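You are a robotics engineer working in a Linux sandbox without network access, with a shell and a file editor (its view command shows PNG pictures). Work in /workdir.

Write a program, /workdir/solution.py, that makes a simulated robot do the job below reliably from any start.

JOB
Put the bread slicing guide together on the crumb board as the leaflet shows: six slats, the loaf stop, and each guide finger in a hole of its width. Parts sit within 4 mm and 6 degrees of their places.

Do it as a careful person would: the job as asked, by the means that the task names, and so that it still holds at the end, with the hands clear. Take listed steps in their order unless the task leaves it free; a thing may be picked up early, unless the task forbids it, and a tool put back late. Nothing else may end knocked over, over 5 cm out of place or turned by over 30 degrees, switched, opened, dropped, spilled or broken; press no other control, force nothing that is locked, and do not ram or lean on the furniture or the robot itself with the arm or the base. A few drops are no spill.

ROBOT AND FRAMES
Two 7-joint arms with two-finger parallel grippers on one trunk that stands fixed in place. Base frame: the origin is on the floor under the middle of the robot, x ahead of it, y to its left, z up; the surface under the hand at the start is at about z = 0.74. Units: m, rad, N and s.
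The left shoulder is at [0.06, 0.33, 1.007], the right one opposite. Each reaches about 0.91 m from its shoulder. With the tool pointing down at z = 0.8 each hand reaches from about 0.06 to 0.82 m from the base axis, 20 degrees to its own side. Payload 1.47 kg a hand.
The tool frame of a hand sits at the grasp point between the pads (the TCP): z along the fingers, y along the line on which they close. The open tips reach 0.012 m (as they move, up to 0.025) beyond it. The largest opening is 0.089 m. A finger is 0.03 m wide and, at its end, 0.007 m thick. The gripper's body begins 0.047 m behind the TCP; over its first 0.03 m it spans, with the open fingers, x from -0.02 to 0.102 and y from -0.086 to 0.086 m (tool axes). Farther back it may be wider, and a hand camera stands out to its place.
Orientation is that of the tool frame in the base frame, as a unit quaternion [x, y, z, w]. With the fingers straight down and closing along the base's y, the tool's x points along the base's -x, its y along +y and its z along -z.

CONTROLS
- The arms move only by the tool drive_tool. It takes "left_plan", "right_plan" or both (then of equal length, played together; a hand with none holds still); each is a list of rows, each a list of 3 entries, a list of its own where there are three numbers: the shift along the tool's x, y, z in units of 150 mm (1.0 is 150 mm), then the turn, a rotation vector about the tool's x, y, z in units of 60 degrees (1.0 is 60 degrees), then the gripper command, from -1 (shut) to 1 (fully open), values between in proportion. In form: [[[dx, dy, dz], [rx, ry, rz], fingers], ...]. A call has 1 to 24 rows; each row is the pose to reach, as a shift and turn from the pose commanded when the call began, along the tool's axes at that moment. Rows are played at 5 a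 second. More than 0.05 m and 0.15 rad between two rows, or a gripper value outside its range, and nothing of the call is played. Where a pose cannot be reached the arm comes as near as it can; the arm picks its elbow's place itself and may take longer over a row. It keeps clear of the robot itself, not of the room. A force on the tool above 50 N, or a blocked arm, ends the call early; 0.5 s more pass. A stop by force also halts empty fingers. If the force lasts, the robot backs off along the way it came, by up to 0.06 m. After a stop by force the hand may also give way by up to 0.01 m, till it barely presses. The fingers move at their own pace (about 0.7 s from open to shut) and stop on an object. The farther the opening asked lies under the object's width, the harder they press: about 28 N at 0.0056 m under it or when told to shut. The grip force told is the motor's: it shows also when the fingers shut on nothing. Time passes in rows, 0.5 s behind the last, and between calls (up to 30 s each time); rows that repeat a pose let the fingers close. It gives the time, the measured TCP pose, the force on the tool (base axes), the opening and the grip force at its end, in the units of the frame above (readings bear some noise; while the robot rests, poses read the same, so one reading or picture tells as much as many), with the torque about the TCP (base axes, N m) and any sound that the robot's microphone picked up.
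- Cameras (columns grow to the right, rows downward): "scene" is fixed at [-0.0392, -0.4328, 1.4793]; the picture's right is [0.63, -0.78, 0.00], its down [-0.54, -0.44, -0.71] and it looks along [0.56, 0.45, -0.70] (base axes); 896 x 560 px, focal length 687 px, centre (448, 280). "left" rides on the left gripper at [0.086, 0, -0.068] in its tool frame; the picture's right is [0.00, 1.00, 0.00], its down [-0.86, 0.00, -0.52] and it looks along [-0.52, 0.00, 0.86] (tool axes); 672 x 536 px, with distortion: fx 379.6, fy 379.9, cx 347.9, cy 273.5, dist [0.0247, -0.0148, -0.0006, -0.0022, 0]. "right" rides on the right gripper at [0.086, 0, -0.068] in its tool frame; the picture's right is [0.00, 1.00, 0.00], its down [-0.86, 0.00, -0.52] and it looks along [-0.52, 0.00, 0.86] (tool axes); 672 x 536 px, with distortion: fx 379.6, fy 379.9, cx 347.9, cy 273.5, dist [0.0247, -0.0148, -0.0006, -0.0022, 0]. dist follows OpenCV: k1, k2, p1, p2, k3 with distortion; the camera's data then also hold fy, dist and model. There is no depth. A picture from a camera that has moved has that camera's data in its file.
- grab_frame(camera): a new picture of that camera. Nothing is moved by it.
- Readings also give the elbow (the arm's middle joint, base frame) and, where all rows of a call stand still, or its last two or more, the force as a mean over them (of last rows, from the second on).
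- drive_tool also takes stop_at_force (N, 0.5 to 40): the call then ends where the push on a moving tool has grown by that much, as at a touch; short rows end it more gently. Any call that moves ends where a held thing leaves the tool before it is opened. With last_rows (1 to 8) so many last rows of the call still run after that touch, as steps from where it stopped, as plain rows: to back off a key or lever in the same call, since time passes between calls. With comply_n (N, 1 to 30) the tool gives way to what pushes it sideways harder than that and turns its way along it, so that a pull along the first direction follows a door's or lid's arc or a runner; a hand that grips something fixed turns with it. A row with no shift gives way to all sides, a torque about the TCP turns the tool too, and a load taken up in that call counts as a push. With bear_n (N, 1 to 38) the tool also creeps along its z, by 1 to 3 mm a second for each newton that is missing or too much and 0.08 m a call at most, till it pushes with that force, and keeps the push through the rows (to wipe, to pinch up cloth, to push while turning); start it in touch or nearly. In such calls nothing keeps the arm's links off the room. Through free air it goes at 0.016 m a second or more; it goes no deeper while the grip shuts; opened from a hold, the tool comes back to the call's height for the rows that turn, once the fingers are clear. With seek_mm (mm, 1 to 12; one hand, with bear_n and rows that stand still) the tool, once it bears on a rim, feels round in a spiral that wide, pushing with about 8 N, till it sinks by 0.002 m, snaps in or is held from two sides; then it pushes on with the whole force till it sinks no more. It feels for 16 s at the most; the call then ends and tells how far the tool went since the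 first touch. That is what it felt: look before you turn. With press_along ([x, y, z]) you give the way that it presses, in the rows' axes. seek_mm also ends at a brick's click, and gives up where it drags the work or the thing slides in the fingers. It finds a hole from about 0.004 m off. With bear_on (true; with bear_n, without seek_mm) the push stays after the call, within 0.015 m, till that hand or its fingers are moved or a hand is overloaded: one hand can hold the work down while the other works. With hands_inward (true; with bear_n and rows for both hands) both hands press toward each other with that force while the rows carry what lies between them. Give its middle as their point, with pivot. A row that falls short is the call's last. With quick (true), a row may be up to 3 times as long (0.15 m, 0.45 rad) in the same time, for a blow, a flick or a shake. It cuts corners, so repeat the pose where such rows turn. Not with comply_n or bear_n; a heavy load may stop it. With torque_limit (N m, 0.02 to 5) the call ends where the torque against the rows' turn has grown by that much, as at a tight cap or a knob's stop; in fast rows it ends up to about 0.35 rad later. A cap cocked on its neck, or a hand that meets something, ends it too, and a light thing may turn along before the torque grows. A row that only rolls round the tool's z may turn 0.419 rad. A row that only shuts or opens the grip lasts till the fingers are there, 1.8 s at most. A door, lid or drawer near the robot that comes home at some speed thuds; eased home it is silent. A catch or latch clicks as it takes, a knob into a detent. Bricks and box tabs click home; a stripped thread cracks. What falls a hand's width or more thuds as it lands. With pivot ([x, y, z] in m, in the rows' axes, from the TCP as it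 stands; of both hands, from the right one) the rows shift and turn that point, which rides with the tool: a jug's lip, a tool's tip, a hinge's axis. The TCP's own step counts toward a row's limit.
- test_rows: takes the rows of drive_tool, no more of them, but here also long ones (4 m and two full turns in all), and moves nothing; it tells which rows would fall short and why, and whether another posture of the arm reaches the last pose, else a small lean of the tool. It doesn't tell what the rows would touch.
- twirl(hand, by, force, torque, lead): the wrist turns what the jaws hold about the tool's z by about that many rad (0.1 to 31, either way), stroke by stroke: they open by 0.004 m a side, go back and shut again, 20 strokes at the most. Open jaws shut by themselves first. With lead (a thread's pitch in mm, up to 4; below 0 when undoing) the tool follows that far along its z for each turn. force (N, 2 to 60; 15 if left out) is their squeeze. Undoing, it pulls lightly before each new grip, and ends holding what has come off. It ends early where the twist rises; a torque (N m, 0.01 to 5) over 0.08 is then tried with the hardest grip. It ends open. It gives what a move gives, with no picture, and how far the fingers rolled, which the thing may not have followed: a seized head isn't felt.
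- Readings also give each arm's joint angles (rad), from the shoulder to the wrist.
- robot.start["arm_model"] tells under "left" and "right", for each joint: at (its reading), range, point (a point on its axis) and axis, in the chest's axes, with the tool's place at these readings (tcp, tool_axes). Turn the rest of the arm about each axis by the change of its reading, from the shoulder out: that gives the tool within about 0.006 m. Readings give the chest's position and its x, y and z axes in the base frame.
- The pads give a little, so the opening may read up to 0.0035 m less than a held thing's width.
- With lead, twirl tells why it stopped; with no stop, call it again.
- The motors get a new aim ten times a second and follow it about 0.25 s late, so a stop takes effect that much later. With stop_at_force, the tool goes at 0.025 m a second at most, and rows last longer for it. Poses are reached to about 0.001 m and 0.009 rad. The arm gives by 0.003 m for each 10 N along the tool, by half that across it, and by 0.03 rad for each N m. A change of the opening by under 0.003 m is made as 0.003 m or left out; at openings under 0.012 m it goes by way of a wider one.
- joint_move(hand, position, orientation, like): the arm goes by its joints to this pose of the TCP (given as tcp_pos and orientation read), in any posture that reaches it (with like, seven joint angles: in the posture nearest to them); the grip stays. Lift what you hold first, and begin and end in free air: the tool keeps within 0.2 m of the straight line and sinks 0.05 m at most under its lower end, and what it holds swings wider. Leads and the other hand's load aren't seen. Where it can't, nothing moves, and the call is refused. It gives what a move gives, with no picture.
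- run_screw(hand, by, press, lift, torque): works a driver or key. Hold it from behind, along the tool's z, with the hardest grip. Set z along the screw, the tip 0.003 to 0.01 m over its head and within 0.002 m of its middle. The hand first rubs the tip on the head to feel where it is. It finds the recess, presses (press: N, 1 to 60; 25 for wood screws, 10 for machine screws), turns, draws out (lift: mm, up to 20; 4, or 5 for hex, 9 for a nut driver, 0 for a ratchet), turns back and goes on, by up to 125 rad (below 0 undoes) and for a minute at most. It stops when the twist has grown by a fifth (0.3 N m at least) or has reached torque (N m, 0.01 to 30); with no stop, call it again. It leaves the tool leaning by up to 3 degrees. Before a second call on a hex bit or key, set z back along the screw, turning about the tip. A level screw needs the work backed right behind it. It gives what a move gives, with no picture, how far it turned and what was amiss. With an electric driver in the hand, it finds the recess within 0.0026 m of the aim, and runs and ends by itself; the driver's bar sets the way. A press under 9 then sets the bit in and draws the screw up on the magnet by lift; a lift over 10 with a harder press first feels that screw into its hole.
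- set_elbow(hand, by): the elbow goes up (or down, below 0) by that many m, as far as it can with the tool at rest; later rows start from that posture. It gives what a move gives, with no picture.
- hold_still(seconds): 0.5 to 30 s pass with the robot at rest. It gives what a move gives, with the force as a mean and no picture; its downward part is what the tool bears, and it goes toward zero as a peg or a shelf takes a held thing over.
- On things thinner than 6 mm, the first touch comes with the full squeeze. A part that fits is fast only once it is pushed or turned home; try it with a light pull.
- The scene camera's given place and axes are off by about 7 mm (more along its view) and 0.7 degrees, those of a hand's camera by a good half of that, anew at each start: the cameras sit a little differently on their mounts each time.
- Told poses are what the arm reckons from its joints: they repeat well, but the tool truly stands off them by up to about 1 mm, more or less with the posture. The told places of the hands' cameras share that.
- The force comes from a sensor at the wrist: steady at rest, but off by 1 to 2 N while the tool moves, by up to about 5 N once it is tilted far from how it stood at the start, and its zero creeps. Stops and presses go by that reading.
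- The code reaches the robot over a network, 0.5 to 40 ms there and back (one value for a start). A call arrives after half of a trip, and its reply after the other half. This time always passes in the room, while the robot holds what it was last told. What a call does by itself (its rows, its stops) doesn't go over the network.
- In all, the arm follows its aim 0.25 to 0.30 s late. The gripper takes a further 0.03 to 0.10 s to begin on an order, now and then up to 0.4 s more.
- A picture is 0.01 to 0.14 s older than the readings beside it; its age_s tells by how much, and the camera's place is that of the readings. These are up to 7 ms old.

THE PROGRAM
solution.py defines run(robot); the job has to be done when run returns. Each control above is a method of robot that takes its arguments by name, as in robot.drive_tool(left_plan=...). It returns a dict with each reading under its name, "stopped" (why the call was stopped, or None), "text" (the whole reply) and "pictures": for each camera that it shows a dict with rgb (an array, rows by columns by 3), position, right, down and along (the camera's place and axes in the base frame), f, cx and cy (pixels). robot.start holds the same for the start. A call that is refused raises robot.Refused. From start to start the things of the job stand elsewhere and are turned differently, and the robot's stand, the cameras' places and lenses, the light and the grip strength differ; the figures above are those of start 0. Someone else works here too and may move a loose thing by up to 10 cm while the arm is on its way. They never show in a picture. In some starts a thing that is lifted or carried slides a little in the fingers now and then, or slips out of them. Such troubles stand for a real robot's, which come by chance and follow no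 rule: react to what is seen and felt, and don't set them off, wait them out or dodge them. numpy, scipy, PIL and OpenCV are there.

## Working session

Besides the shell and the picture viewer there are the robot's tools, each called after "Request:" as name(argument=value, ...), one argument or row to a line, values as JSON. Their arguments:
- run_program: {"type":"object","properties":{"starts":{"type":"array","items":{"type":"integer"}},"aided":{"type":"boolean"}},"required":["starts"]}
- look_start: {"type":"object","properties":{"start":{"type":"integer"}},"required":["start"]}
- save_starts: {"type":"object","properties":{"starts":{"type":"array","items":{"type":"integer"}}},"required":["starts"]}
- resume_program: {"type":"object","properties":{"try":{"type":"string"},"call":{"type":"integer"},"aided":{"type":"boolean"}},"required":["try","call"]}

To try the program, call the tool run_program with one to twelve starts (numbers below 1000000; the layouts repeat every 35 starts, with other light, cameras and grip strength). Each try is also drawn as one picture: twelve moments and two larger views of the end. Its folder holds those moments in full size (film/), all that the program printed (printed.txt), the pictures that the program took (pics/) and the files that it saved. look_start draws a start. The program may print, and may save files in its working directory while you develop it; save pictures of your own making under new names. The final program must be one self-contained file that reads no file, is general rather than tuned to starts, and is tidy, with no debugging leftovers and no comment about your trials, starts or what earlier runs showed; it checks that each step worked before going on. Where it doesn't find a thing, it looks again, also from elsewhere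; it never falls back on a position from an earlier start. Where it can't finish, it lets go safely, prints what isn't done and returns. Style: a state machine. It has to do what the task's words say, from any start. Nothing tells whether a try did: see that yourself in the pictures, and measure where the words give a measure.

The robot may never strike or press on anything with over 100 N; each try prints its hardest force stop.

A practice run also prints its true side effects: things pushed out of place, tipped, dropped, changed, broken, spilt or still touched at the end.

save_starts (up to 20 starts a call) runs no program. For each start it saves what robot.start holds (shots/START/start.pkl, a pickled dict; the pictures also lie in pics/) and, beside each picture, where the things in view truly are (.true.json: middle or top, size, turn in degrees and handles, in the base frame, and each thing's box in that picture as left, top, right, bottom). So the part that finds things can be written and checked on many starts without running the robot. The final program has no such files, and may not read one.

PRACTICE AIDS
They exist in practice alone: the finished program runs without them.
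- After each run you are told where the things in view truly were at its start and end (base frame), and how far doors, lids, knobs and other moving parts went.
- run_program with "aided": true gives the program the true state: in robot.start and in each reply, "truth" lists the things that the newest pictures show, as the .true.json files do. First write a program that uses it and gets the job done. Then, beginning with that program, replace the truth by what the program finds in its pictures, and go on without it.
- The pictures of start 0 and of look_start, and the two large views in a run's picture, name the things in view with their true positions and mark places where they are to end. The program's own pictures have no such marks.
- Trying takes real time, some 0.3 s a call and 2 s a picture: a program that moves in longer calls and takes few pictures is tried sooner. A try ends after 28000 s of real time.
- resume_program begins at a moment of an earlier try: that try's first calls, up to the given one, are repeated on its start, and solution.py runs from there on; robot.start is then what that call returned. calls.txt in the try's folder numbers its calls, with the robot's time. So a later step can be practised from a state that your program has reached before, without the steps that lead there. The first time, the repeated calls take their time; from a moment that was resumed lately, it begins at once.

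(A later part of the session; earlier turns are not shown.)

```bash
cd /workdir && cat src/p1*.py src/p2*.py
```

```text
"""Puts the bread slicing guide together: slats, loaf stop, then the two rows of guide fingers.

The hand cameras find the things and are calibrated on the board. A planner chooses hand and grasp
for each part, and a state machine (class Job) fetches, seats and checks one part after the other.
Lengths are in m, angles in rad, and poses are 4 x 4 matrices in the base frame unless named otherwise.
"""
import contextlib
import functools
import itertools
from collections import namedtuple

import cv2
import numpy as np
from scipy.optimize import linear_sum_assignment
from scipy.spatial.transform import Rotation


# ---------------------------------------------------------------- geometry

UP = np.array([0.0, 0.0, 1.0])
SIGNS = np.array(list(itertools.product((-1, 1), repeat=3)))


def pose(shift=(0, 0, 0), turn=(0, 0, 0)):
    """Pose, or stack of poses, from a shift and a rotation vector."""
    shift, turn = np.broadcast_arrays(np.asarray(shift, float), np.asarray(turn, float))
    result = np.zeros(shift.shape[:-1] + (4, 4))
    rotations = Rotation.from_rotvec(turn.reshape(-1, 3).copy()).as_matrix()
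    result[..., :3, :3] = rotations.reshape(shift.shape + (3,))
    result[..., :3, 3] = shift
    result[..., 3, 3] = 1
    return result


def frame(x_axis, y_axis, z_axis, origin):
    columns = np.stack(np.broadcast_arrays(x_axis, y_axis, z_axis, origin), -1)
    result = np.zeros(columns.shape[:-2] + (4, 4))
    result[..., :3, :] = columns
    result[..., 3, 3] = 1
    return result


def invert(poses):
    result = np.zeros_like(poses)
    result[..., :3, :3] = np.swapaxes(poses[..., :3, :3], -1, -2)
    result[..., :3, 3:] = -result[..., :3, :3] @ poses[..., :3, 3:]
    result[..., 3, 3] = 1
    return result


def carry(place, points):
    return points @ place[:3, :3].T + place[:3, 3]


def shifted(poses, shift):
    return pose(shift) @ poses


def turn_of(poses):
    return Rotation.from_matrix(poses[..., :3, :3]).as_rotvec()


def difference(first, second):
    """Distance and angle between two poses."""
    step = invert(first) @ second
    return length(step[..., :3, 3]), length(turn_of(step))


def length(vectors):
    return np.linalg.norm(vectors, axis=-1)


def unit(vectors):
    return vectors / np.maximum(length(vectors)[..., None], 1e-12)


def dot(first, second):
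    return (first * second).sum(-1)


def wrap(angle):
    return (angle + np.pi) % (2 * np.pi) - np.pi


class Boxes(namedtuple("Boxes", "poses halves colours")):
    """A set of boxes: their poses, half sizes and colour classes."""

    @staticmethod
    def join(sets):
        return Boxes(*(np.concatenate(field) for field in zip(*sets)))

    @staticmethod
    def spanning(spans, colour):
        """Boxes along the axes, each given as (x0, x1, y0, y1, z0, z1)."""
        spans = np.reshape(spans, (-1, 3, 2))
        return Boxes(pose(spans.mean(2)), np.ptp(spans, axis=2) / 2, np.full(len(spans), colour))

    def at(self, place):
        return self._replace(poses=place @ self.poses)

    def grown(self, margin):
        return self._replace(halves=self.halves + margin)

    def entries(self, origin, targets):
        """Where the rays to the targets enter each box: 1 is at the target, infinity is a miss."""
        inverse = invert(self.poses)
        start = (inverse[:, :3, :3] @ origin + inverse[:, :3, 3])[:, None]
        way = (targets - origin) @ self.poses[:, :3, :3]
        way[np.abs(way) < 1e-9] = 1e-9
        middle, half = -start / way, self.halves[:, None] / np.abs(way)
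        enter, leave = (middle - half).max(2), (middle + half).min(2)
        return np.where((enter < leave) & (leave > 0), enter, np.inf).T

    def gaps(self, poses, halves, enough=0.03):
        """Least gap from these boxes to others, whose poses may be stacked in any shape."""
        shape = poses.shape[:-2]
        halves = np.broadcast_to(halves, shape + (3,)).reshape(-1, 3)
        poses = poses.reshape(-1, 4, 4)
        least = np.full(len(poses), enough)
        radii = length(halves)
        for inverse, own in zip(invert(self.poses), self.halves):
            centres = carry(inverse, poses[:, :3, 3])
            near = np.flatnonzero(length(np.maximum(np.abs(centres) - own, 0)) - radii < least)
            if len(near):
                gap = separation(own, centres[near], inverse[:3, :3] @ poses[near, :3, :3], halves[near])
                least[near] = np.minimum(least[near], gap)
        return least.reshape(shape)

    def clearance(self, body, places):
        """Least gap from these boxes to a body of boxes, for each of its places."""
        return self.gaps(places[..., None, :, :] @ body.poses, body.halves).min(-1)

    def lowest(self, places):
        """Height of the lowest corner, for each of the places."""
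        poses = places[..., None, :, :] @ self.poses
        return (poses[..., 2, 3] - dot(np.abs(poses[..., 2, :3]), self.halves)).min(-1)


def separation(own, centres, rotations, halves):
    """Widest gap along the separating axes between a box at the origin and each of some others."""
    sizes = np.abs(rotations)
    first = np.abs(centres) - own - (sizes @ halves[..., None])[..., 0]
    second = np.abs((centres[:, None] @ rotations)[:, 0]) - own @ sizes - halves
    a, b = [1, 2, 0], [2, 0, 1]
    apart = np.abs(centres[:, b, None] * rotations[:, a] - centres[:, a, None] * rotations[:, b])
    taken = (own[a, None] * sizes[:, b] + own[b, None] * sizes[:, a]
             + halves[:, None, a] * sizes[:, :, b] + halves[:, None, b] * sizes[:, :, a])
    sine = np.sqrt(np.maximum(1 - rotations ** 2, 0))
    crossed = np.where(sine > 0.05, (apart - taken) / np.maximum(sine, 0.05), -1)
    return np.maximum(np.maximum(first, second).max(1), crossed.max((1, 2)))


# ---------------------------------------------------------------- the things

TABLE_Z = 0.74
UNSEEN, BLUE, BROWN, WOOD, PALE, BLACK, MOTLEY = range(7)


class Kind:
    """Shape and colour of a sort of thing, in a frame at its middle.

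    Its outline is a box, with the edges of its two z faces chamfered and the others slightly so.
    """

    def __init__(self, name, size, colour, chamfer=0.0, spans=None):
        self.name, self.colour = name, colour
        self.half = np.array(size) / 2
        self.long_axis = self.half.argmax()
        cuts = chamfer * np.array([(1, 1, 0), (0.3, 0, 1), (0, 0.3, 1)])
        self.corners = np.vstack([SIGNS * (self.half - cut) for cut in cuts])
        self.core = np.array(list(itertools.product(*(
            np.linspace(0.0035 - half, half - 0.0035, min(int(half / 0.0059) + 1, 12)) for half in self.half))))
        self.boxes = Boxes.spanning(spans or np.stack([-self.half, self.half], 1), colour)
        turns = pose(turn=np.pi * np.vstack([np.zeros(3), np.eye(3)]))
        square = size[0] == size[1]
        self.symmetries = np.vstack([turns, turns @ pose(turn=UP * np.pi / 2)]) if square else turns

    def resting(self, axis=2):
        """Its pose over a spot of the table when that one of its axes is upright, and its half sizes then."""
        rotation = np.roll(np.eye(3), 2 - axis, 0)
        half = rotation @ self.half
        return frame(*rotation.T, UP * half[2]), half

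    def levelled(self, place):
        """The pose at which it rests on the table, if this one is close to it; else the pose as it is."""
        axis = np.abs(place[2, :3]).argmax()
        tilt = np.cross(place[:3, axis] * np.sign(place[2, axis]), UP)
        level = frame(*(pose(turn=tilt) @ place)[:3, :3].T, [*place[:2, 3], TABLE_Z + self.half[axis]])
        return level if length(carry(level, self.corners) - carry(place, self.corners)).max() < 0.004 else place

    def on_table(self, place):
        """Whether it rests on the table with a whole face."""
        return np.sort(carry(place, SIGNS * self.half)[:, 2])[3] < TABLE_Z + 0.003

    def rolled(self, place):
        """The poses, turned about its long axis, at which one of its other axes lies level."""
        along = place[:3, self.long_axis]
        others = np.delete(place[:3, :3], self.long_axis, 1).T
        angles = np.arctan2(-others[:, 2], np.cross(along, others)[:, 2])
        return place @ pose(turn=np.outer(angles, np.eye(3)[self.long_axis]))


SLAT = Kind("slat", (0.024, 0.135, 0.012), BROWN, 0.002)
STOP = Kind("loaf stop", (0.012, 0.135, 0.080), BROWN, 0.002)
NARROW = Kind("narrow guide finger", (0.012, 0.012, 0.105), WOOD, 0.0015)
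MEDIUM = Kind("medium guide finger", (0.018, 0.012, 0.105), WOOD, 0.0015)
WIDE = Kind("wide guide finger", (0.026, 0.012, 0.105), WOOD, 0.0015)
FINGERS = (NARROW, MEDIUM, WIDE)
RACK = Kind("rack", (0.176, 0.092, 0.028), PALE)
BOARD = Kind("crumb board", (0.280, 0.184, 0.032), WOOD, spans=[
    (-0.14, 0.14, 0.060, 0.092, -0.016, 0.016), (-0.14, 0.14, -0.092, -0.060, -0.016, 0.016),
    (-0.14, -0.13, -0.06, 0.06, -0.016, 0.004), (0.13, 0.14, -0.06, 0.06, -0.016, 0.004),
    (-0.13, 0.13, -0.06, 0.06, -0.016, -0.008)])
LEAFLET = Kind("leaflet", (0.020, 0.420, 0.300), MOTLEY)
LEAFLET_FOOT = Kind("leaflet's foot", (0.200, 0.420, 0.006), PALE)
LEAFLET_ON_FOOT = pose((-0.1, 0, 0), (0, np.radians(28), 0)) @ pose((0.01, 0, 0.15))
PARTS = {STOP: 1, SLAT: 6, WIDE: 4, MEDIUM: 4, NARROW: 4}

# The board's seats, in its own frame; the loaf stop is at its -x end.
PLAY = 0.0004
STOP_X, STOP_FLOOR = -0.119, -0.006
NOTCH_XS, NOTCH_FLOOR, RAIL_Y = (-0.088, -0.049, -0.010, 0.029, 0.068, 0.107), 0.004, 0.060
HOLES = ((-0.101, NARROW), (-0.085, NARROW), (-0.066, MEDIUM), (-0.044, MEDIUM), (-0.018, WIDE), (0.012, WIDE))
HOLE_Y, HOLE_FLOOR = 0.080, -0.006
RACK_HOLES, RACK_FLOOR = list(itertools.product((-0.06, 0.0, 0.06), (-0.028, 0.028))), -0.008


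class Thing:
    """Something on the table. A part also knows the seat that it sits in, if any."""

    def __init__(self, kind, place, seat=None):
        self.kind, self.pose, self.seat = kind, place, seat

    @property
    def boxes(self):
        return self.kind.boxes.at(self.pose)

    @property
    def position(self):
        return self.pose[:3, 3]


class Seat:
    """A place for a part: in the board (with its step of the leaflet), in a rack or on the table.

    The part stands there with the given axis upright, on a floor that lies some depth under the holder's top.
    Seats with the same hold allow the same grasps.
    """

    def __init__(self, holder, kind, floor, step=None, axis=2):
        self.holder, self.kind, self.floor, self.step = holder, kind, floor, step
        self.local = floor @ kind.resting(axis)[0]
        self.depth = max(holder.kind.half[2] - floor[2, 3], 0)
        self.hold = kind, axis, step is not None and kind in FINGERS

    @property
    def pose(self):
        return self.holder.pose @ self.local

    def holds(self, part):
        """Whether a part's pose is that of this seat, well within what the job allows."""
        distances, angles = difference(self.pose, part.pose @ part.kind.symmetries)
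        return part.kind is self.kind and distances[0] < 0.003 and angles.min() < np.radians(5)


def board_seats(board):
    seats = [Seat(board, SLAT, pose((x, 0, NOTCH_FLOOR)), step=2) for x in NOTCH_XS]
    seats.append(Seat(board, STOP, pose((STOP_X, 0, STOP_FLOOR)), step=3))
    for step, side in ((4, 1), (5, -1)):
        seats += [Seat(board, kind, pose((x, side * HOLE_Y, HOLE_FLOOR)), step) for x, kind in HOLES]
    return seats


def board_edges():
    """The edges of the rails' top faces."""
    end, side = BOARD.half[:2]
    lines = [((-end, side), (end, side)), ((end, side), (end, RAIL_Y)), ((-end, RAIL_Y), (-end, side))]
    for x, kind in HOLES:
        dx, dy = kind.half[:2] + PLAY
        ring = [(x - dx, HOLE_Y - dy), (x + dx, HOLE_Y - dy), (x + dx, HOLE_Y + dy), (x - dx, HOLE_Y + dy)]
        lines += zip(ring, ring[1:] + ring[:1])
    for x, kind in [(STOP_X, STOP)] + [(x, SLAT) for x in NOTCH_XS]:
        dx, dy = kind.half[:2] + PLAY
        notch = [(x + dx, RAIL_Y), (x + dx, dy), (x - dx, dy), (x - dx, RAIL_Y)]
        lines += zip(notch, notch[1:])
    lines = np.concatenate([np.array(lines), np.full((len(lines), 2, 1), BOARD.half[2])], 2)
    lines = np.concatenate([lines, lines[:, ::-1] * [1, -1, 1]])
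    return along_lines(lines[:, 0], lines[:, 1], 0.004)


def along_lines(starts, ends, spacing):
    """Evenly spread points inside some line segments, with the direction and the number of the line at each."""
    counts = np.maximum((length(ends - starts) / spacing).astype(int), 1)
    line = np.repeat(np.arange(len(counts)), counts)
    share = np.concatenate([np.arange(1, count + 1) / (count + 1) for count in counts])
    return starts[line] + share[:, None] * (ends - starts)[line], unit(ends - starts)[line], line


BOARD_EDGES = board_edges()
TABLE = Thing(Kind("table", (3.0, 3.0, 0.1), BLUE), pose(UP * (TABLE_Z - 0.05)))
NO_BOXES = Boxes(np.zeros((0, 4, 4)), np.zeros((0, 3)), np.zeros(0, int))


# ---------------------------------------------------------------- the robot's body

MAX_OPENING = 0.089
PAD_HALF_WIDTH, PAD_LENGTH = 0.015, 0.039
CAMERA_PITCH = np.radians(31.12)
UPPER_ARM, FOREARM = np.hypot(0.293, 0.0525), np.hypot(0.3425, 0.0775)
UPPER_ARM_BEND, FOREARM_BEND = np.arctan2(0.0525, 0.293), np.arctan2(0.0775, 0.3425)
WRIST_OFFSET, WRIST_TO_TCP = 0.076, 0.247
MAX_STRETCH, MAX_ROLL = 0.645, 2.95
FOREARM_HALF = np.array([0.05, 0.08, 0.11])
FINGERS_DOWN = pose(turn=(0, np.pi, 0))
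PALM = Boxes.spanning([(-0.022, 0.031, -0.051, 0.051, -0.075, -0.047),
                       (-0.034, 0.037, -0.051, 0.051, -0.150, -0.075),
                       (-0.056, -0.030, -0.022, 0.022, -0.119, -0.077),
                       (0.037, 0.085, -0.006, 0.006, -0.122, -0.083),
                       (-0.043, 0.043, -0.043, 0.043, -0.290, -0.150)], BLACK)
CAMERA_HOUSING = Boxes(pose([(0.093, 0, -0.080)], (0, -CAMERA_PITCH, 0)), np.full((1, 3), 0.0135), np.array([BLACK]))


def tip_of(opening):
    """How far the fingertips stand out beyond the TCP; they swing on links."""
    return np.sqrt(0.055 ** 2 - (opening / 2 - 0.009) ** 2) - 0.030


def jaw_boxes(opening):
    """Pads (the first two boxes), finger backs and links, in the tool frame."""
    inner, tip = opening / 2, tip_of(opening)
    swing = np.arcsin((inner - 0.009) / 0.055)
    pivot, joint = np.array([0, 0.035, -0.091]), np.array([0, inner + 0.009, tip - 0.046])
    knee = pivot + 0.051 * np.array([0, np.sin(swing + 0.40), np.cos(swing + 0.40)])
    sets = [Boxes.spanning([(-0.0155, 0.0155, inner, inner + 0.007, tip - PAD_LENGTH, tip)], BLACK),
            Boxes.spanning([(-0.008, 0.008, inner, inner + 0.013, tip - 0.045, tip - 0.009)], BLACK)]
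    for start, end, half_width in ((joint, np.array([0, 0.02, -0.076]), 0.014), (joint, knee, 0.012), (knee, pivot, 0.007)):
        way = unit(end - start)
        place = frame([1, 0, 0], np.cross(way, [1, 0, 0]), way, (start + end) / 2)
        half = np.array([[half_width, 0.007, length(end - start) / 2 + 0.005]])
        sets.append(Boxes(place[None], half, np.array([BLACK])))
    return Boxes.join([boxes.at(side) for boxes in sets for side in (np.eye(4), pose(turn=UP * np.pi))])


def hand_boxes(opening):
    """The whole hand, in the tool frame, with some room round all that lies behind the fingers."""
    jaws = jaw_boxes(opening)
    return Boxes.join([jaws.grown(np.repeat([0, 0.001], [4, 6])[:, None]), PALM.grown(0.003), CAMERA_HOUSING.grown(0.003)])


def tool_pose(position, heading, lean=0.0):
    """Tool pose with the camera toward the heading, and the fingers leaning that way from straight down."""
    return pose(position, UP * (heading + np.pi)) @ FINGERS_DOWN @ pose(turn=np.multiply.outer(lean, (0, 1, 0)))


class Posture:
    """The arm with its elbow up, at a stack of tool poses."""

    def __init__(self, shoulder, tools):
        axis = tools[..., :3, 2]
        flange = tools[..., :3, 3] - WRIST_TO_TCP * axis
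        forearm = unit(flange - shoulder)
        for _ in range(6):
            offset = unit(forearm - dot(forearm, axis)[..., None] * axis)
            self.wrist = flange - WRIST_OFFSET * offset
            span = self.wrist - shoulder
            self.stretch = length(span)
            ahead = unit(span * [1, 1, 0])
            rise = np.arcsin(span[..., 2] / self.stretch)
            upper = rise + corner_angle(UPPER_ARM, self.stretch, FOREARM)
            lower = rise - corner_angle(FOREARM, self.stretch, UPPER_ARM) - FOREARM_BEND
            forearm = np.cos(lower)[..., None] * ahead + np.sin(lower)[..., None] * UP
        hinge = unit(np.cross(forearm, axis))
        self.forearm = frame(np.cross(hinge, forearm), hinge, forearm, self.wrist - 0.06 * forearm)
        self.heading = np.arctan2(ahead[..., 1], ahead[..., 0])
        self.lean = np.pi / 2 - upper - UPPER_ARM_BEND
        self.fold = upper + UPPER_ARM_BEND - lower
        self.bend = np.arccos(np.clip(dot(forearm, axis), -1, 1))
        self.roll = np.arctan2(dot(offset, tools[..., :3, 1]), dot(offset, tools[..., :3, 0]))

    def reachable(self, slack=0.0):
        """Whether the arm gets there, with a slack from 0 to 1 left to the limits of its joints."""
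        return ((self.stretch < MAX_STRETCH - 0.004 * slack) & (self.stretch > 0.2)
                & (np.abs(self.roll) < MAX_ROLL - 0.15 * slack) & (self.bend > 0.2 + 0.1 * slack) & (self.bend < 2.2))

    def joints(self, side):
        """Joint angles of the left (side 1) or right (side -1) arm."""
        return [float(angle) for angle in (-side * self.heading, self.lean, 0, self.fold, 0, self.bend, side * self.roll)]


def corner_angle(first, second, opposite):
    return np.arccos(np.clip((first ** 2 + second ** 2 - opposite ** 2) / (2 * first * second), -1, 1))
```

```bash
cd /workdir && cat src/p3*.py
```

```text
# ---------------------------------------------------------------- pictures

TABLE_TINT = np.array([-0.20, 0.17])
Edges = namedtuple("Edges", "points pixels normals weights sought")
Fit = namedtuple("Fit", "pose support count")
FLAT = np.array([0.01, 0.01, 0.0004, 0.002, 0.002, 0.1])
FREE = np.array([0.01, 0.01, 0.01, 0.1, 0.1, 0.1])


def told_camera(picture):
    place = frame(picture["right"], picture["down"], picture["along"], picture["position"])
    return pose(place[:3, 3], turn_of(place))


def sample(image, pixels, interpolation=cv2.INTER_LINEAR):
    pixels = pixels.astype(np.float32)
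    return cv2.remap(image, pixels[..., 0], pixels[..., 1], interpolation)


class Shot:
    """A picture of a hand camera, with a colour class for each pixel. Boxes on the tool hide a part of it."""

    def __init__(self, hand, picture, hidden):
        self.hand, self.hidden = hand, hidden
        self.told = told_camera(picture)
        self.tool = self.told @ invert(hand.told_mount)
        self.focal = np.array([picture["f"], picture.get("fy", picture["f"])])
        self.centre = np.array([picture["cx"], picture["cy"]]) - 0.5
        self.distortion = picture.get("dist", np.zeros(5))
        self.image = np.asarray(picture["rgb"], np.float32)
        self.classify()

    @property
    def camera(self):
        return self.told @ self.hand.mount_error

    def pixels(self, points):
        """Pixels of points given in the camera's frame."""
        flat = points[..., :2] / np.maximum(points[..., 2:], 1e-3)
        x, y = np.moveaxis(np.clip(flat, -3, 3), -1, 0)
        k1, k2, p1, p2, k3 = self.distortion
        square = np.minimum(x * x + y * y, 1.6)
        radial = 1 + square * (k1 + square * (k2 + square * k3))
        bent = np.stack([x * radial + 2 * p1 * x * y + p2 * (square + 2 * x * x),
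                         y * radial + 2 * p2 * x * y + p1 * (square + 2 * y * y)], -1)
        return bent * self.focal + self.centre

    def project(self, points):
        return self.pixels(carry(invert(self.camera), points))

    def classes_at(self, points):
        framed = np.pad(self.classes, 1)
        pixels = np.clip(self.project(points) + 1.5, 0, np.array(framed.shape[::-1]) - 1).astype(int)
        return framed[pixels[..., 1], pixels[..., 0]]

    def outline_mask(self, boxes):
        mask = np.zeros(self.image.shape[:2], np.uint8)
        for place, half in zip(boxes.poses, boxes.halves):
            corners = np.round(self.project(carry(place, SIGNS * half))).astype(np.int32)
            cv2.fillConvexPoly(mask, cv2.convexHull(corners), 1)
        return mask

    def classify(self):
        """Colour classes, judged against the table's blue so that the camera's cast drops out."""
        self.mask = self.outline_mask(self.hidden.at(self.tool))
        smooth = cv2.GaussianBlur(self.image, (0, 0), 1.0) + 4
        tint = np.log(smooth[..., ::2] / smooth[..., 1:2])
        light = smooth[..., 1]
        usable = ((self.mask == 0) & (light > 50))[::4, ::4]
        tints, lights = tint[::4, ::4][usable], light[::4, ::4][usable]
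        if self.hand.table_tint is None:
            self.hand.table_tint = tints[np.argsort(tints[:, 1] - tints[:, 0])[int(0.9 * len(tints))]]
        table = length(tints - self.hand.table_tint) < 0.08
        if table.mean() > 0.1:
            self.hand.table_tint, self.hand.table_light = np.median(tints[table], 0), np.median(lights[table])
        red, blue = np.moveaxis(tint - self.hand.table_tint + TABLE_TINT, -1, 0)
        light = light / self.hand.table_light
        classes = np.where(light > 0.6, PALE, BLACK).astype(np.uint8)
        classes[blue < -0.15] = WOOD
        classes[(red > 0.025) & (red + 0.75 * blue > -0.005) & (light < 1.35)] = BROWN
        clipped = cv2.dilate((smooth.max(2) > 250).astype(np.uint8), np.ones((7, 7), np.uint8))
        classes[(blue - red > 0.2) & (light < 2) & (clipped == 0)] = BLUE
        classes[self.mask > 0] = UNSEEN
        self.classes = classes

    def agreement(self, kind, place, blockers):
        """Share of the points in a thing that show its colour, of those in plain view; 1 if too few are."""
        points = carry(place, kind.core)
        classes = self.classes_at(points)
        clear = ~np.isin(classes, (UNSEEN, BLACK)) & (blockers.grown(0.002).entries(self.camera[:3, 3], points) > 1).all(1)
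        return np.mean(classes[clear] == kind.colour) if clear.mean() > 0.25 else 1.0

    def votes(self, points, colour, known):
        """For each point, how much this picture speaks for an unknown thing of that colour there; 0 if it is hidden."""
        classes = self.classes_at(points)
        entries = known.grown(np.where(known.colours == colour, 0.0015, -0.001)[:, None]).entries(self.camera[:3, 3], points)
        explained = np.isin(known.colours[entries.argmin(1)], (colour, MOTLEY)) & np.isfinite(entries.min(1))
        votes = np.where(classes == colour, np.where(explained, 0.1, 1), -1.5)
        return votes * (entries.min(1) > 1) * ~np.isin(classes, (UNSEEN, BLACK))

    def find_edges(self, kind, place, blockers, reach):
        """Looks for a thing's edges within reach (pixels) of where its pose puts them.

        Each edge in view has about the same weight, however many points it has.
        """
        eye = self.camera[:3, 3]
        points, ways, lines, outward = edge_points(kind, carry(invert(place), eye))
        pixels = self.project(carry(place, points))
        tangents = unit(self.project(carry(place, points + 0.001 * ways)) - pixels)
        normals = tangents[:, ::-1] * [-1, 1]
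        normals *= np.sign(dot(self.project(carry(place, points + 0.001 * outward)) - pixels, normals))[:, None]
        border = reach + 4
        clear = ((pixels > border) & (pixels < np.array(self.image.shape[1::-1]) - border)).all(1)
        for step in (-3, 0, 3):
            clear &= sample(self.mask, (pixels + step * normals)[None], cv2.INTER_NEAREST)[0] == 0
        if len(blockers.poses):
            entries = blockers.grown(0.0005).entries(eye, carry(place, points + 0.001 * outward))
            clear &= entries.min(1) > 0.995
            if kind not in (BOARD, RACK):
                behind = entries.argmin(1)
                clear &= np.isinf(entries.min(1)) | (blockers.colours[behind] != kind.colour)
        points, lines, pixels, normals, tangents = (field[clear] for field in (points, lines, pixels, normals, tangents))
        if not len(points):
            return Edges(points, pixels, normals, np.zeros(0), 0)
        offsets, found = self.strongest_steps(kind, pixels, normals, tangents, reach)
        weights = np.minimum(8 / np.bincount(lines)[lines], 1)
        pixels = pixels + offsets[:, None] * normals
        return Edges(points[found], pixels[found], normals[found], weights[found], weights.sum())

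    def strongest_steps(self, kind, pixels, normals, tangents, reach):
        """Along each normal, the offset of the best step out of the thing's colour."""
        steps = np.arange(-reach - 2.5, reach + 2.6, 0.5)
        line = pixels[:, None] + steps[:, None] * normals[:, None]
        profile = sum(sample(self.image, line + side * tangents[:, None]) for side in (-1, 0, 1)) / 3
        own = sample(self.classes, line, cv2.INTER_NEAREST) == kind.colour
        change = profile[:, 5:-3] - profile[:, 3:-5]
        inside, outside = own[:, :-8], own[:, 8:]
        if kind in (BOARD, RACK):
            slope, belief = -change[..., :2].mean(2), 0.3 + 0.7 * inside
        else:
            slope, belief = length(change), (0.3 + 0.7 * inside) * (1 - 0.9 * outside)
        strength = slope / np.sqrt(profile[:, 4:-4].mean(2) + 10) * belief
        peaks = (slope[:, 1:-1] >= slope[:, 2:]) & (slope[:, 1:-1] > slope[:, :-2])
        scores = np.minimum(strength[:, 1:-1], 2.5) * peaks * np.exp(-0.5 * (steps[5:-5] / reach) ** 2)
        rows, best = np.arange(len(pixels)), scores.argmax(1)
        before, peak, after = (slope[rows, best + step] for step in range(3))
        fraction = 0.25 * (before - after) / np.minimum(before - 2 * peak + after, -1e-6)
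        return steps[5:-5][best] + fraction, scores.max(1) > 0.35


def edge_points(kind, eye):
    """Points on the edges by which a thing is measured from this eye, as along_lines gives them, and the ways out."""
    if kind in (BOARD, RACK):
        ring = np.array([(1, 1, 1), (1, -1, 1), (-1, -1, 1), (-1, 1, 1)]) * kind.half
        points, ways, lines = BOARD_EDGES if kind is BOARD else along_lines(ring, np.roll(ring, -1, 0), 0.005)
        return points, ways, lines, np.cross(UP, ways)
    ahead = unit(-eye)
    across = unit(np.cross(ahead, np.eye(3)[np.abs(ahead).argmin()]))
    rays = (kind.corners - eye) @ np.stack([across, np.cross(ahead, across), ahead], 1)
    flat = (rays[:, :2] / np.maximum(rays[:, 2:], 1e-3)).astype(np.float32)
    ring = kind.corners[cv2.convexHull(flat, returnPoints=False)[:, 0]]
    spans = np.roll(ring, -1, 0) - ring
    long = length(spans) > 0.005
    spacing = np.clip(length(spans[long]) / 12, 0.0015, 0.025 * max(length(eye), 0.08))
    points, ways, lines = along_lines(ring[long], (ring + spans)[long], spacing)
    outward = unit(np.cross(ways, points - eye))
    return points, ways, lines, outward * np.sign(dot(outward, points))[:, None]


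def adjust(kind, shots, blockers, place_of, camera_of, spread, reaches):
    """Finds the unknowns that lay a thing's edges on those of the pictures.

    place_of(x) and camera_of(x, shot) give the poses for the unknowns x, which are expected within their
    spread of zero. Gives x, the share of the edges in view that agree, and their weight.
    """
    x = np.zeros(len(spread))
    nudges = np.diag(spread * 1e-3)
    for reach in reaches:
        edges = [shot.find_edges(kind, shot.camera @ invert(camera_of(x, shot)) @ place_of(x),
                                 blockers, reach) for shot in shots]

        def misses(x):
            place = place_of(x)
            return np.concatenate([
                dot(shot.pixels(carry(invert(camera_of(x, shot)) @ place, points)) - pixels, normals)
                for shot, (points, pixels, normals, *_) in zip(shots, edges)])

        miss = misses(x)
        slopes = np.stack([misses(x + nudge) - miss for nudge in nudges], 1) * 1e3
        step = np.zeros(len(x))
        for scale in np.maximum(reach * np.array([1, 0.5, 0.3, 0.2, 0.2]), 0.4):
            weights = 0.15 / (scale ** 2 + (miss + slopes @ step) ** 2)
            step = -np.linalg.solve(slopes.T @ (slopes * weights[:, None]) + np.eye(len(x)),
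                                    slopes.T @ (weights * miss) + x / spread)
        x = x + step * spread
    agreeing = np.concatenate([edge.weights for edge in edges]) @ (np.abs(misses(x)) < 1.2)
    return x, agreeing / max(sum(edge.sought for edge in edges), 21), agreeing


def measure(kind, guess, shots, blockers, spread=FLAT, reaches=(8, 5, 3, 2), pivot=None):
    """A thing's pose near a guess. The spread is along the pivot's axes, or else the base axes at its middle."""
    pivot = pose(guess[:3, 3]) if pivot is None else pivot
    relative = invert(pivot) @ guess

    def place_of(x):
        return pivot @ pose(x[:3], x[3:]) @ relative

    x, support, count = adjust(kind, shots, blockers, place_of, lambda x, shot: shot.camera, spread, reaches)
    return Fit(place_of(x), support, count)


def calibration(hands, guess, shots):
    """Fits the board's pose and the mounts of the hand cameras to pictures of the board from all round.

    Gives the board's fit and the error of each mount.
    """
    spread = np.concatenate([FLAT] + [[0.004] * 3 + [0.012] * 3] * len(hands)
                            + [[0.0004] * 3 + [0.0008] * 3] * len(shots))

    def part(x, index):
        return pose(x[6 * index:6 * index + 3], x[6 * index + 3:6 * index + 6])

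    def camera_of(x, shot):
        return shot.told @ part(x, 1 + len(hands) + shots.index(shot)) @ part(x, 1 + hands.index(shot.hand))

    x, support, count = adjust(BOARD, shots, NO_BOXES, lambda x: guess @ part(x, 0), camera_of,
                               spread, (14, 10, 6, 4, 2, 2))
    return Fit(guess @ part(x, 0), support, count), [part(x, 1 + index) for index in range(len(hands))]


class Chart:
    """What some pictures show at each cell of a grid over the table."""

    CELL = 0.004
    XS, YS = np.arange(0.16, 1.16, CELL), np.arange(-0.84, 0.84, CELL)

    def __init__(self, shots):
        self.shots = shots
        self.grid = np.stack(np.meshgrid(self.XS, self.YS, TABLE_Z, indexing="ij"), -1)[:, :, 0]
        self.layers = {}
        blue = cv2.morphologyEx(self.bare(0).astype(np.uint8), cv2.MORPH_OPEN, np.ones((12, 12), np.uint8))
        self.table = np.zeros(blue.shape, np.float32)
        if blue.any():
            cv2.fillConvexPoly(self.table, cv2.convexHull(cv2.findNonZero(blue)), 1)
        self.near_table = cv2.dilate(self.table, np.ones((11, 11), np.uint8))

    def count(self, height, *colours):
        """In how many pictures each cell, at this height over the table, shows one of the colours."""
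        if height not in self.layers:
            self.layers[height] = np.array([shot.classes_at(self.grid + UP * height) for shot in self.shots])
        return np.isin(self.layers[height], colours).sum(0).astype(np.float32)

    def share(self, height, colours, others):
        own = self.count(height, *colours)
        return self.near_table * own / (own + self.count(height, *others) + 0.2)

    def bare(self, height):
        """Cells through which some picture sees the table."""
        return np.minimum(self.count(height, BLUE), 1)

    def empty(self, height):
        """Cells that are bare or lie beyond the table's edges."""
        return np.maximum(self.bare(height), 0.8 * (1 - self.table))

    def outside(self, place, half):
        """Cells that a rectangle leaves free."""
        return (np.abs(carry(invert(place), self.grid)[..., :2]) > half[:2]).any(-1)

    def roomy_spots(self, radius):
        """Evenly spread points of the table that lie at least that far from its edges."""
        inner = cv2.distanceTransform(np.pad(self.table, 1).astype(np.uint8), cv2.DIST_L2, 3)[1:-1, 1:-1]
        return self.grid[::10, ::10][inner[::10, ::10] * self.CELL > radius]

    def scan(self, half, inside, around, yaws, band=0.012, strictness=1):
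        """Yields the poses of rectangles on the table, by how well they fit the maps for inside and rim."""
        size = int((length(half[:2]) + 2 * band) / self.CELL) + 1
        dx, dy = np.mgrid[-size:size + 1, -size:size + 1] * self.CELL
        best, best_yaw = np.zeros(inside.shape, np.float32), np.zeros(inside.shape)
        for yaw in yaws:
            out = np.maximum(np.abs(dx * np.cos(yaw) + dy * np.sin(yaw)) - half[0],
                             np.abs(dy * np.cos(yaw) - dx * np.sin(yaw)) - half[1])
            filled, rimmed = (
                cv2.filter2D(image, -1, (kernel / kernel.sum()).astype(np.float32), borderType=cv2.BORDER_CONSTANT)
                for image, kernel in ((inside, out < 0), (around, (out > 0.002) & (out < 0.002 + band))))
            score = filled ** strictness * rimmed
            best_yaw[score > best] = yaw
            best = np.maximum(best, score)
        while best.max() > 0.3:
            cell = np.unravel_index(best.argmax(), best.shape)
            place = pose(self.grid[cell], UP * best_yaw[cell])
            yield place
            best *= self.outside(place, half + 0.012)


class Space:
    """The space over the table, in cells, without those through which some picture sees the table."""

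    HEIGHTS = np.arange(0.002, 0.15, Chart.CELL)

    def __init__(self, chart):
        self.shots, self.random = chart.shots, np.random.default_rng(0)
        self.corner = chart.grid[0, 0] + UP * self.HEIGHTS[0]
        self.scores = np.zeros(chart.table.shape + self.HEIGHTS.shape, np.float32)
        self.points = (chart.grid[chart.near_table > 0][:, None] + self.HEIGHTS[:, None] * UP).reshape(-1, 3)
        for shot in self.shots:
            self.points = self.points[shot.classes_at(self.points) != BLUE]
        self.classes = np.array([shot.classes_at(self.points) for shot in self.shots])
        self.traces = self.points[:0]

    def cells(self, points):
        indices = np.clip((points - self.corner) / Chart.CELL + 0.5, 0, np.array(self.scores.shape) - 1).astype(int)
        return tuple(np.moveaxis(indices, -1, 0))

    def trace(self, colour, known):
        """Scores the cells by what speaks for a thing of that colour besides the known ones."""
        counts = (self.classes == colour).sum(0)
        points = self.points[counts >= 2]
        points = points[known.gaps(pose(points), np.zeros(3), enough=0.001) > 0]
        votes = np.array([shot.votes(points, colour, known) for shot in self.shots])
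        scores = votes.sum(0) / ((votes != 0).sum(0) + 1)
        self.scores[:] = -0.5
        self.scores[self.cells(self.points[(counts == 1) & ((self.classes != UNSEEN).sum(0) == 1)])] = 0.3
        self.scores[self.cells(points)] = scores
        self.traces = points[scores > 0.35]

    def rule_out(self, kind, place):
        """Keeps later searches away from this pose."""
        near = (np.abs(carry(invert(place), self.traces)) < kind.half + 0.008).all(1)
        self.scores[self.cells(self.traces[near])] = 0
        self.traces = self.traces[~near]

    def search(self, kind):
        """The pose at which a thing best fills the traced cells, by ever finer random steps; None if it fills too few."""
        if len(self.traces) < 12:
            return None
        poses = pose(self.random.choice(self.traces, 12000), Rotation.random(12000, self.random).as_rotvec())
        for spread in np.geomspace(1, 0.1, 9):
            points = kind.core @ np.swapaxes(poses[:, :3, :3], 1, 2) + poses[:, None, :3, 3]
            scores = self.scores[self.cells(points)].mean(1) - 10 * np.maximum(TABLE_Z - points[..., 2].min(1), 0)
            best = poses[np.argsort(-scores)[:60]]
            noise = spread * self.random.normal(size=(2, 20, len(best), 3))
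            steps = pose(noise[0] * (0.003 + 0.2 * kind.half), noise[1] * (0.06 + 3 * kind.half))
            poses = np.concatenate([best, (best @ steps).reshape(-1, 4, 4)])
        return best[0] if scores.max() > 0.1 else None
```

```bash
cd /workdir && cat src/p4*.py
```

```text
# ---------------------------------------------------------------- what stands where

class Setback(Exception):
    """A step did not go as planned."""


ALL_YAWS = np.radians(np.arange(0, 180, 4))
IN_SEAT = np.array([0.0005, 0.0005, 0.0003, 0.003, 0.003, 0.01])
NEAR_SEAT = np.array([0.001, 0.001, 0.003, 0.01, 0.01, 0.02])


class Scene:
    """All that is known of the things on the table."""

    def __init__(self):
        self.board = Thing(BOARD, np.eye(4))
        self.seats = board_seats(self.board)
        self.fixtures, self.racks, self.holes, self.parts = [], [], [], []
        self.chart, self.suspects = None, []

    def boxes(self, *left_out):
        things = [self.board] + self.fixtures + self.racks + self.parts
        return Boxes.join([NO_BOXES] + [thing.boxes for thing in things if thing not in left_out])

    def obstacles(self, hand, *left_out):
        """What a hand has to keep clear of, while the other one waits at home."""
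        waiting = PALM.grown(0.04).at(hand.partner.home)
        return Boxes.join([self.boxes(*left_out), TABLE.boxes, waiting])

    def is_empty(self, seat):
        return all(part.seat is None or length(part.seat.pose[:2, 3] - seat.pose[:2, 3]) > 0.005 for part in self.parts)

    def open_seats(self):
        return list(filter(self.is_empty, self.seats))

    def due_seats(self):
        """The open seats of the leaflet's first unfinished step. A row of fingers grows without gaps."""
        open_seats = self.open_seats()
        row = [seat for seat in self.seats if open_seats and seat.step == open_seats[0].step]
        taken = [index for index, seat in enumerate(row) if seat not in open_seats]
        return [seat for index, seat in enumerate(row) if seat in open_seats and (
            seat.kind not in FINGERS or not taken or index - 1 in taken or index + 1 in taken)]

    def spare_parts(self):
        return [part for part in self.parts if part.seat not in self.seats]

    def strays(self):
        """Loose parts that do not rest squarely on the table."""
        return [part for part in self.parts if part.seat is None and not part.kind.on_table(part.pose)]

    def missing(self):
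        return [kind for kind, count in PARTS.items() if sum(part.kind is kind for part in self.parts) < count]

    def move(self, thing, place):
        """Takes note of a thing's pose; what sits in it goes along."""
        for part in self.parts:
            if part.seat and part.seat.holder is thing:
                part.pose = place @ invert(thing.pose) @ part.pose
        thing.pose = place

    def update(self, thing, shots, spread=FLAT, extra=NO_BOXES):
        """Measures a thing again near where it was, and tells whether it is there."""
        guess = thing.kind.levelled(thing.pose)
        fit = measure(thing.kind, guess, shots, Boxes.join([self.boxes(thing), extra]), spread)
        if fit.support > 0.66:
            self.move(thing, fit.pose)
        return fit.support > 0.66

    def shows(self, part, shots, share=0.6):
        """Whether the pictures show a part's colour where it should be."""
        blockers = self.boxes(part)
        return min(shot.agreement(part.kind, part.pose, blockers) for shot in shots) > share

    def review(self, shots):
        """Checks all that is known against new pictures, forgets what is not there, and looks for what is missing."""
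        self.chart, self.suspects = Chart(shots), []
        self.find_board(shots)
        self.parts = [part for part in self.parts if part.seat]
        free = self.chart.outside(self.board.pose, BOARD.half)
        free &= self.find_leaflet(free)
        self.find_racks(shots, free)
        self.parts = [part for part in self.parts if part.seat.holder in [self.board] + self.racks]
        self.parts = [part for part in self.parts if self.shows(part, shots) and self.still_seated(part, shots)]
        self.find_in_racks(shots)
        if self.missing():
            space = Space(self.chart)
            for colour in (BROWN, WOOD):
                self.find_loose(colour, space, shots)

    # ---- board, leaflet and racks

    @staticmethod
    def board_guesses(chart):
        """Rough poses of the board, with either end ahead."""
        stance, half = BOARD.resting()
        top = 2 * half[2]
        for spot in chart.scan(half, chart.share(top, (WOOD, BROWN), (BLUE,)), chart.empty(top), ALL_YAWS):
            return [spot @ stance @ pose(turn=UP * yaw) for yaw in (0, np.pi)]
        raise Setback("the crumb board is not to be seen")

    def find_board(self, shots):
        seated = Boxes.join([NO_BOXES] + [part.kind.boxes.at(part.seat.local) for part in self.parts if part.seat in self.seats])
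        fits = []
        for guess in [self.board.pose] + self.board_guesses(self.chart):
            for reaches in ((12, 8, 5), (5, 3, 2)):
                fit = measure(BOARD, BOARD.levelled(guess), shots, seated.at(guess), reaches=reaches)
                guess = fit.pose
            fits.append(fit)
            if fit.support > 0.85:
                break
        best = max(fits, key=lambda fit: fit.support)
        if best.support < 0.7:
            raise Setback("the crumb board cannot be made out")
        self.move(self.board, best.pose)

    def find_leaflet(self, free):
        """Finds the leaflet by the front of its foot; gives the cells that it leaves free."""
        chart, half = self.chart, LEAFLET_FOOT.half
        front = half * [0.5, 1, 1]
        solid = chart.near_table * free * (1 - chart.bare(0)) * np.minimum(chart.count(0, PALE, WOOD, BROWN) + 0.9, 1)
        for spot in itertools.islice(chart.scan(front, solid, chart.bare(0), np.radians(np.arange(-30, 31, 2)), 0.02, 4), 1):
            foot = spot @ pose(half - front)
            self.fixtures = [Thing(LEAFLET_FOOT, foot), Thing(LEAFLET, foot @ LEAFLET_ON_FOOT)]
        if not self.fixtures:
            raise Setback("the leaflet is not to be seen")
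        return chart.outside(self.fixtures[0].pose @ pose((half[0], 0, 0)), half * [2, 1, 1])

    def find_racks(self, shots, free):
        chart, (stance, half) = self.chart, RACK.resting()
        self.racks = [rack for rack in self.racks if self.update(rack, shots)]
        self.holes = [hole for hole in self.holes if hole.holder in self.racks]
        for rack in self.racks:
            free = free & chart.outside(rack.pose, half + 0.01)
        inside = free * chart.share(2 * half[2], (PALE,), (BLUE,))
        for spot in itertools.islice(chart.scan(half, inside, chart.empty(2 * half[2]), ALL_YAWS), 4):
            fit = measure(RACK, spot @ stance, shots, self.boxes())
            if fit.support > 0.6:
                self.racks.append(Thing(RACK, fit.pose))
                self.holes += [Seat(self.racks[-1], NARROW, pose((x, y, RACK_FLOOR))) for x, y in RACK_HOLES]

    # ---- parts

    def still_seated(self, part, shots):
        """Measures a part in its seat. Where too few of its edges stand out for that, it is taken to be there."""
        fit = measure(part.kind, part.seat.pose, shots, self.boxes(part), NEAR_SEAT, (6, 4, 2))
        if fit.support > 0.6:
            part.pose = fit.pose
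            return part.seat.holds(part)
        return fit.count < 20 * fit.support + 1

    def find_in_racks(self, shots):
        """Looks for fingers that stand in the racks, and tells their widths apart by their edges."""
        blockers = self.boxes()
        holes = [hole for hole in filter(self.is_empty, self.holes)
                 if min(shot.agreement(NARROW, hole.pose, blockers) for shot in shots) > 0.6]
        for hole in holes:
            others = Boxes.join([blockers] + [NARROW.boxes.at(other.pose) for other in holes if other is not hole])
            fits = {kind: measure(kind, hole.pose, shots, others, IN_SEAT, (3, 2)) for kind in FINGERS}
            kind = max(FINGERS, key=lambda kind: fits[kind].support)
            if fits[kind].support > 0.6 and kind in self.missing():
                self.parts.append(Thing(kind, fits[kind].pose, Seat(hole.holder, kind, hole.floor)))

    def find_loose(self, colour, space, shots):
        """Looks for the missing parts of one colour, however they lie. Notes spots that need a closer look."""
        changed, doubts = True, 0
        while doubts < 3 and any(kind.colour == colour for kind in self.missing()):
            if changed:
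                space.trace(colour, self.boxes())
            guesses = [(kind, space.search(kind)) for kind in self.missing() if kind.colour == colour]
            guesses = [(kind, guess) for kind, guess in guesses if guess is not None]
            if not guesses:
                return
            support, part = max((self.try_part(kind, guess, shots) for kind, guess in guesses), key=lambda result: result[0])
            changed = support > 0.6
            if changed:
                part.seat = next((seat for seat in self.open_seats() if seat.holds(part)), None)
                self.parts.append(part)
            else:
                self.suspects.append(part.position)
                space.rule_out(part.kind, part.pose)
                doubts += 1

    def try_part(self, kind, guess, shots):
        """The part that fits the pictures best near a guess, with its support; none if it would float or not show."""
        blockers, results = self.boxes(), [(0.0, Thing(kind, guess))]
        for start in [guess, *kind.rolled(guess)]:
            fit = measure(kind, start, shots, blockers, FREE, (10, 6, 4, 3, 2))
            if kind.on_table(kind.levelled(fit.pose)):
                fit = measure(kind, kind.levelled(fit.pose), shots, blockers, FLAT, (4, 2))
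            part = Thing(kind, fit.pose)
            if Boxes.join([blockers, TABLE.boxes]).gaps(fit.pose, kind.half) < 0.004 and self.shows(part, shots):
                results.append((fit.support, part))
        return max(results, key=lambda result: result[0])
```

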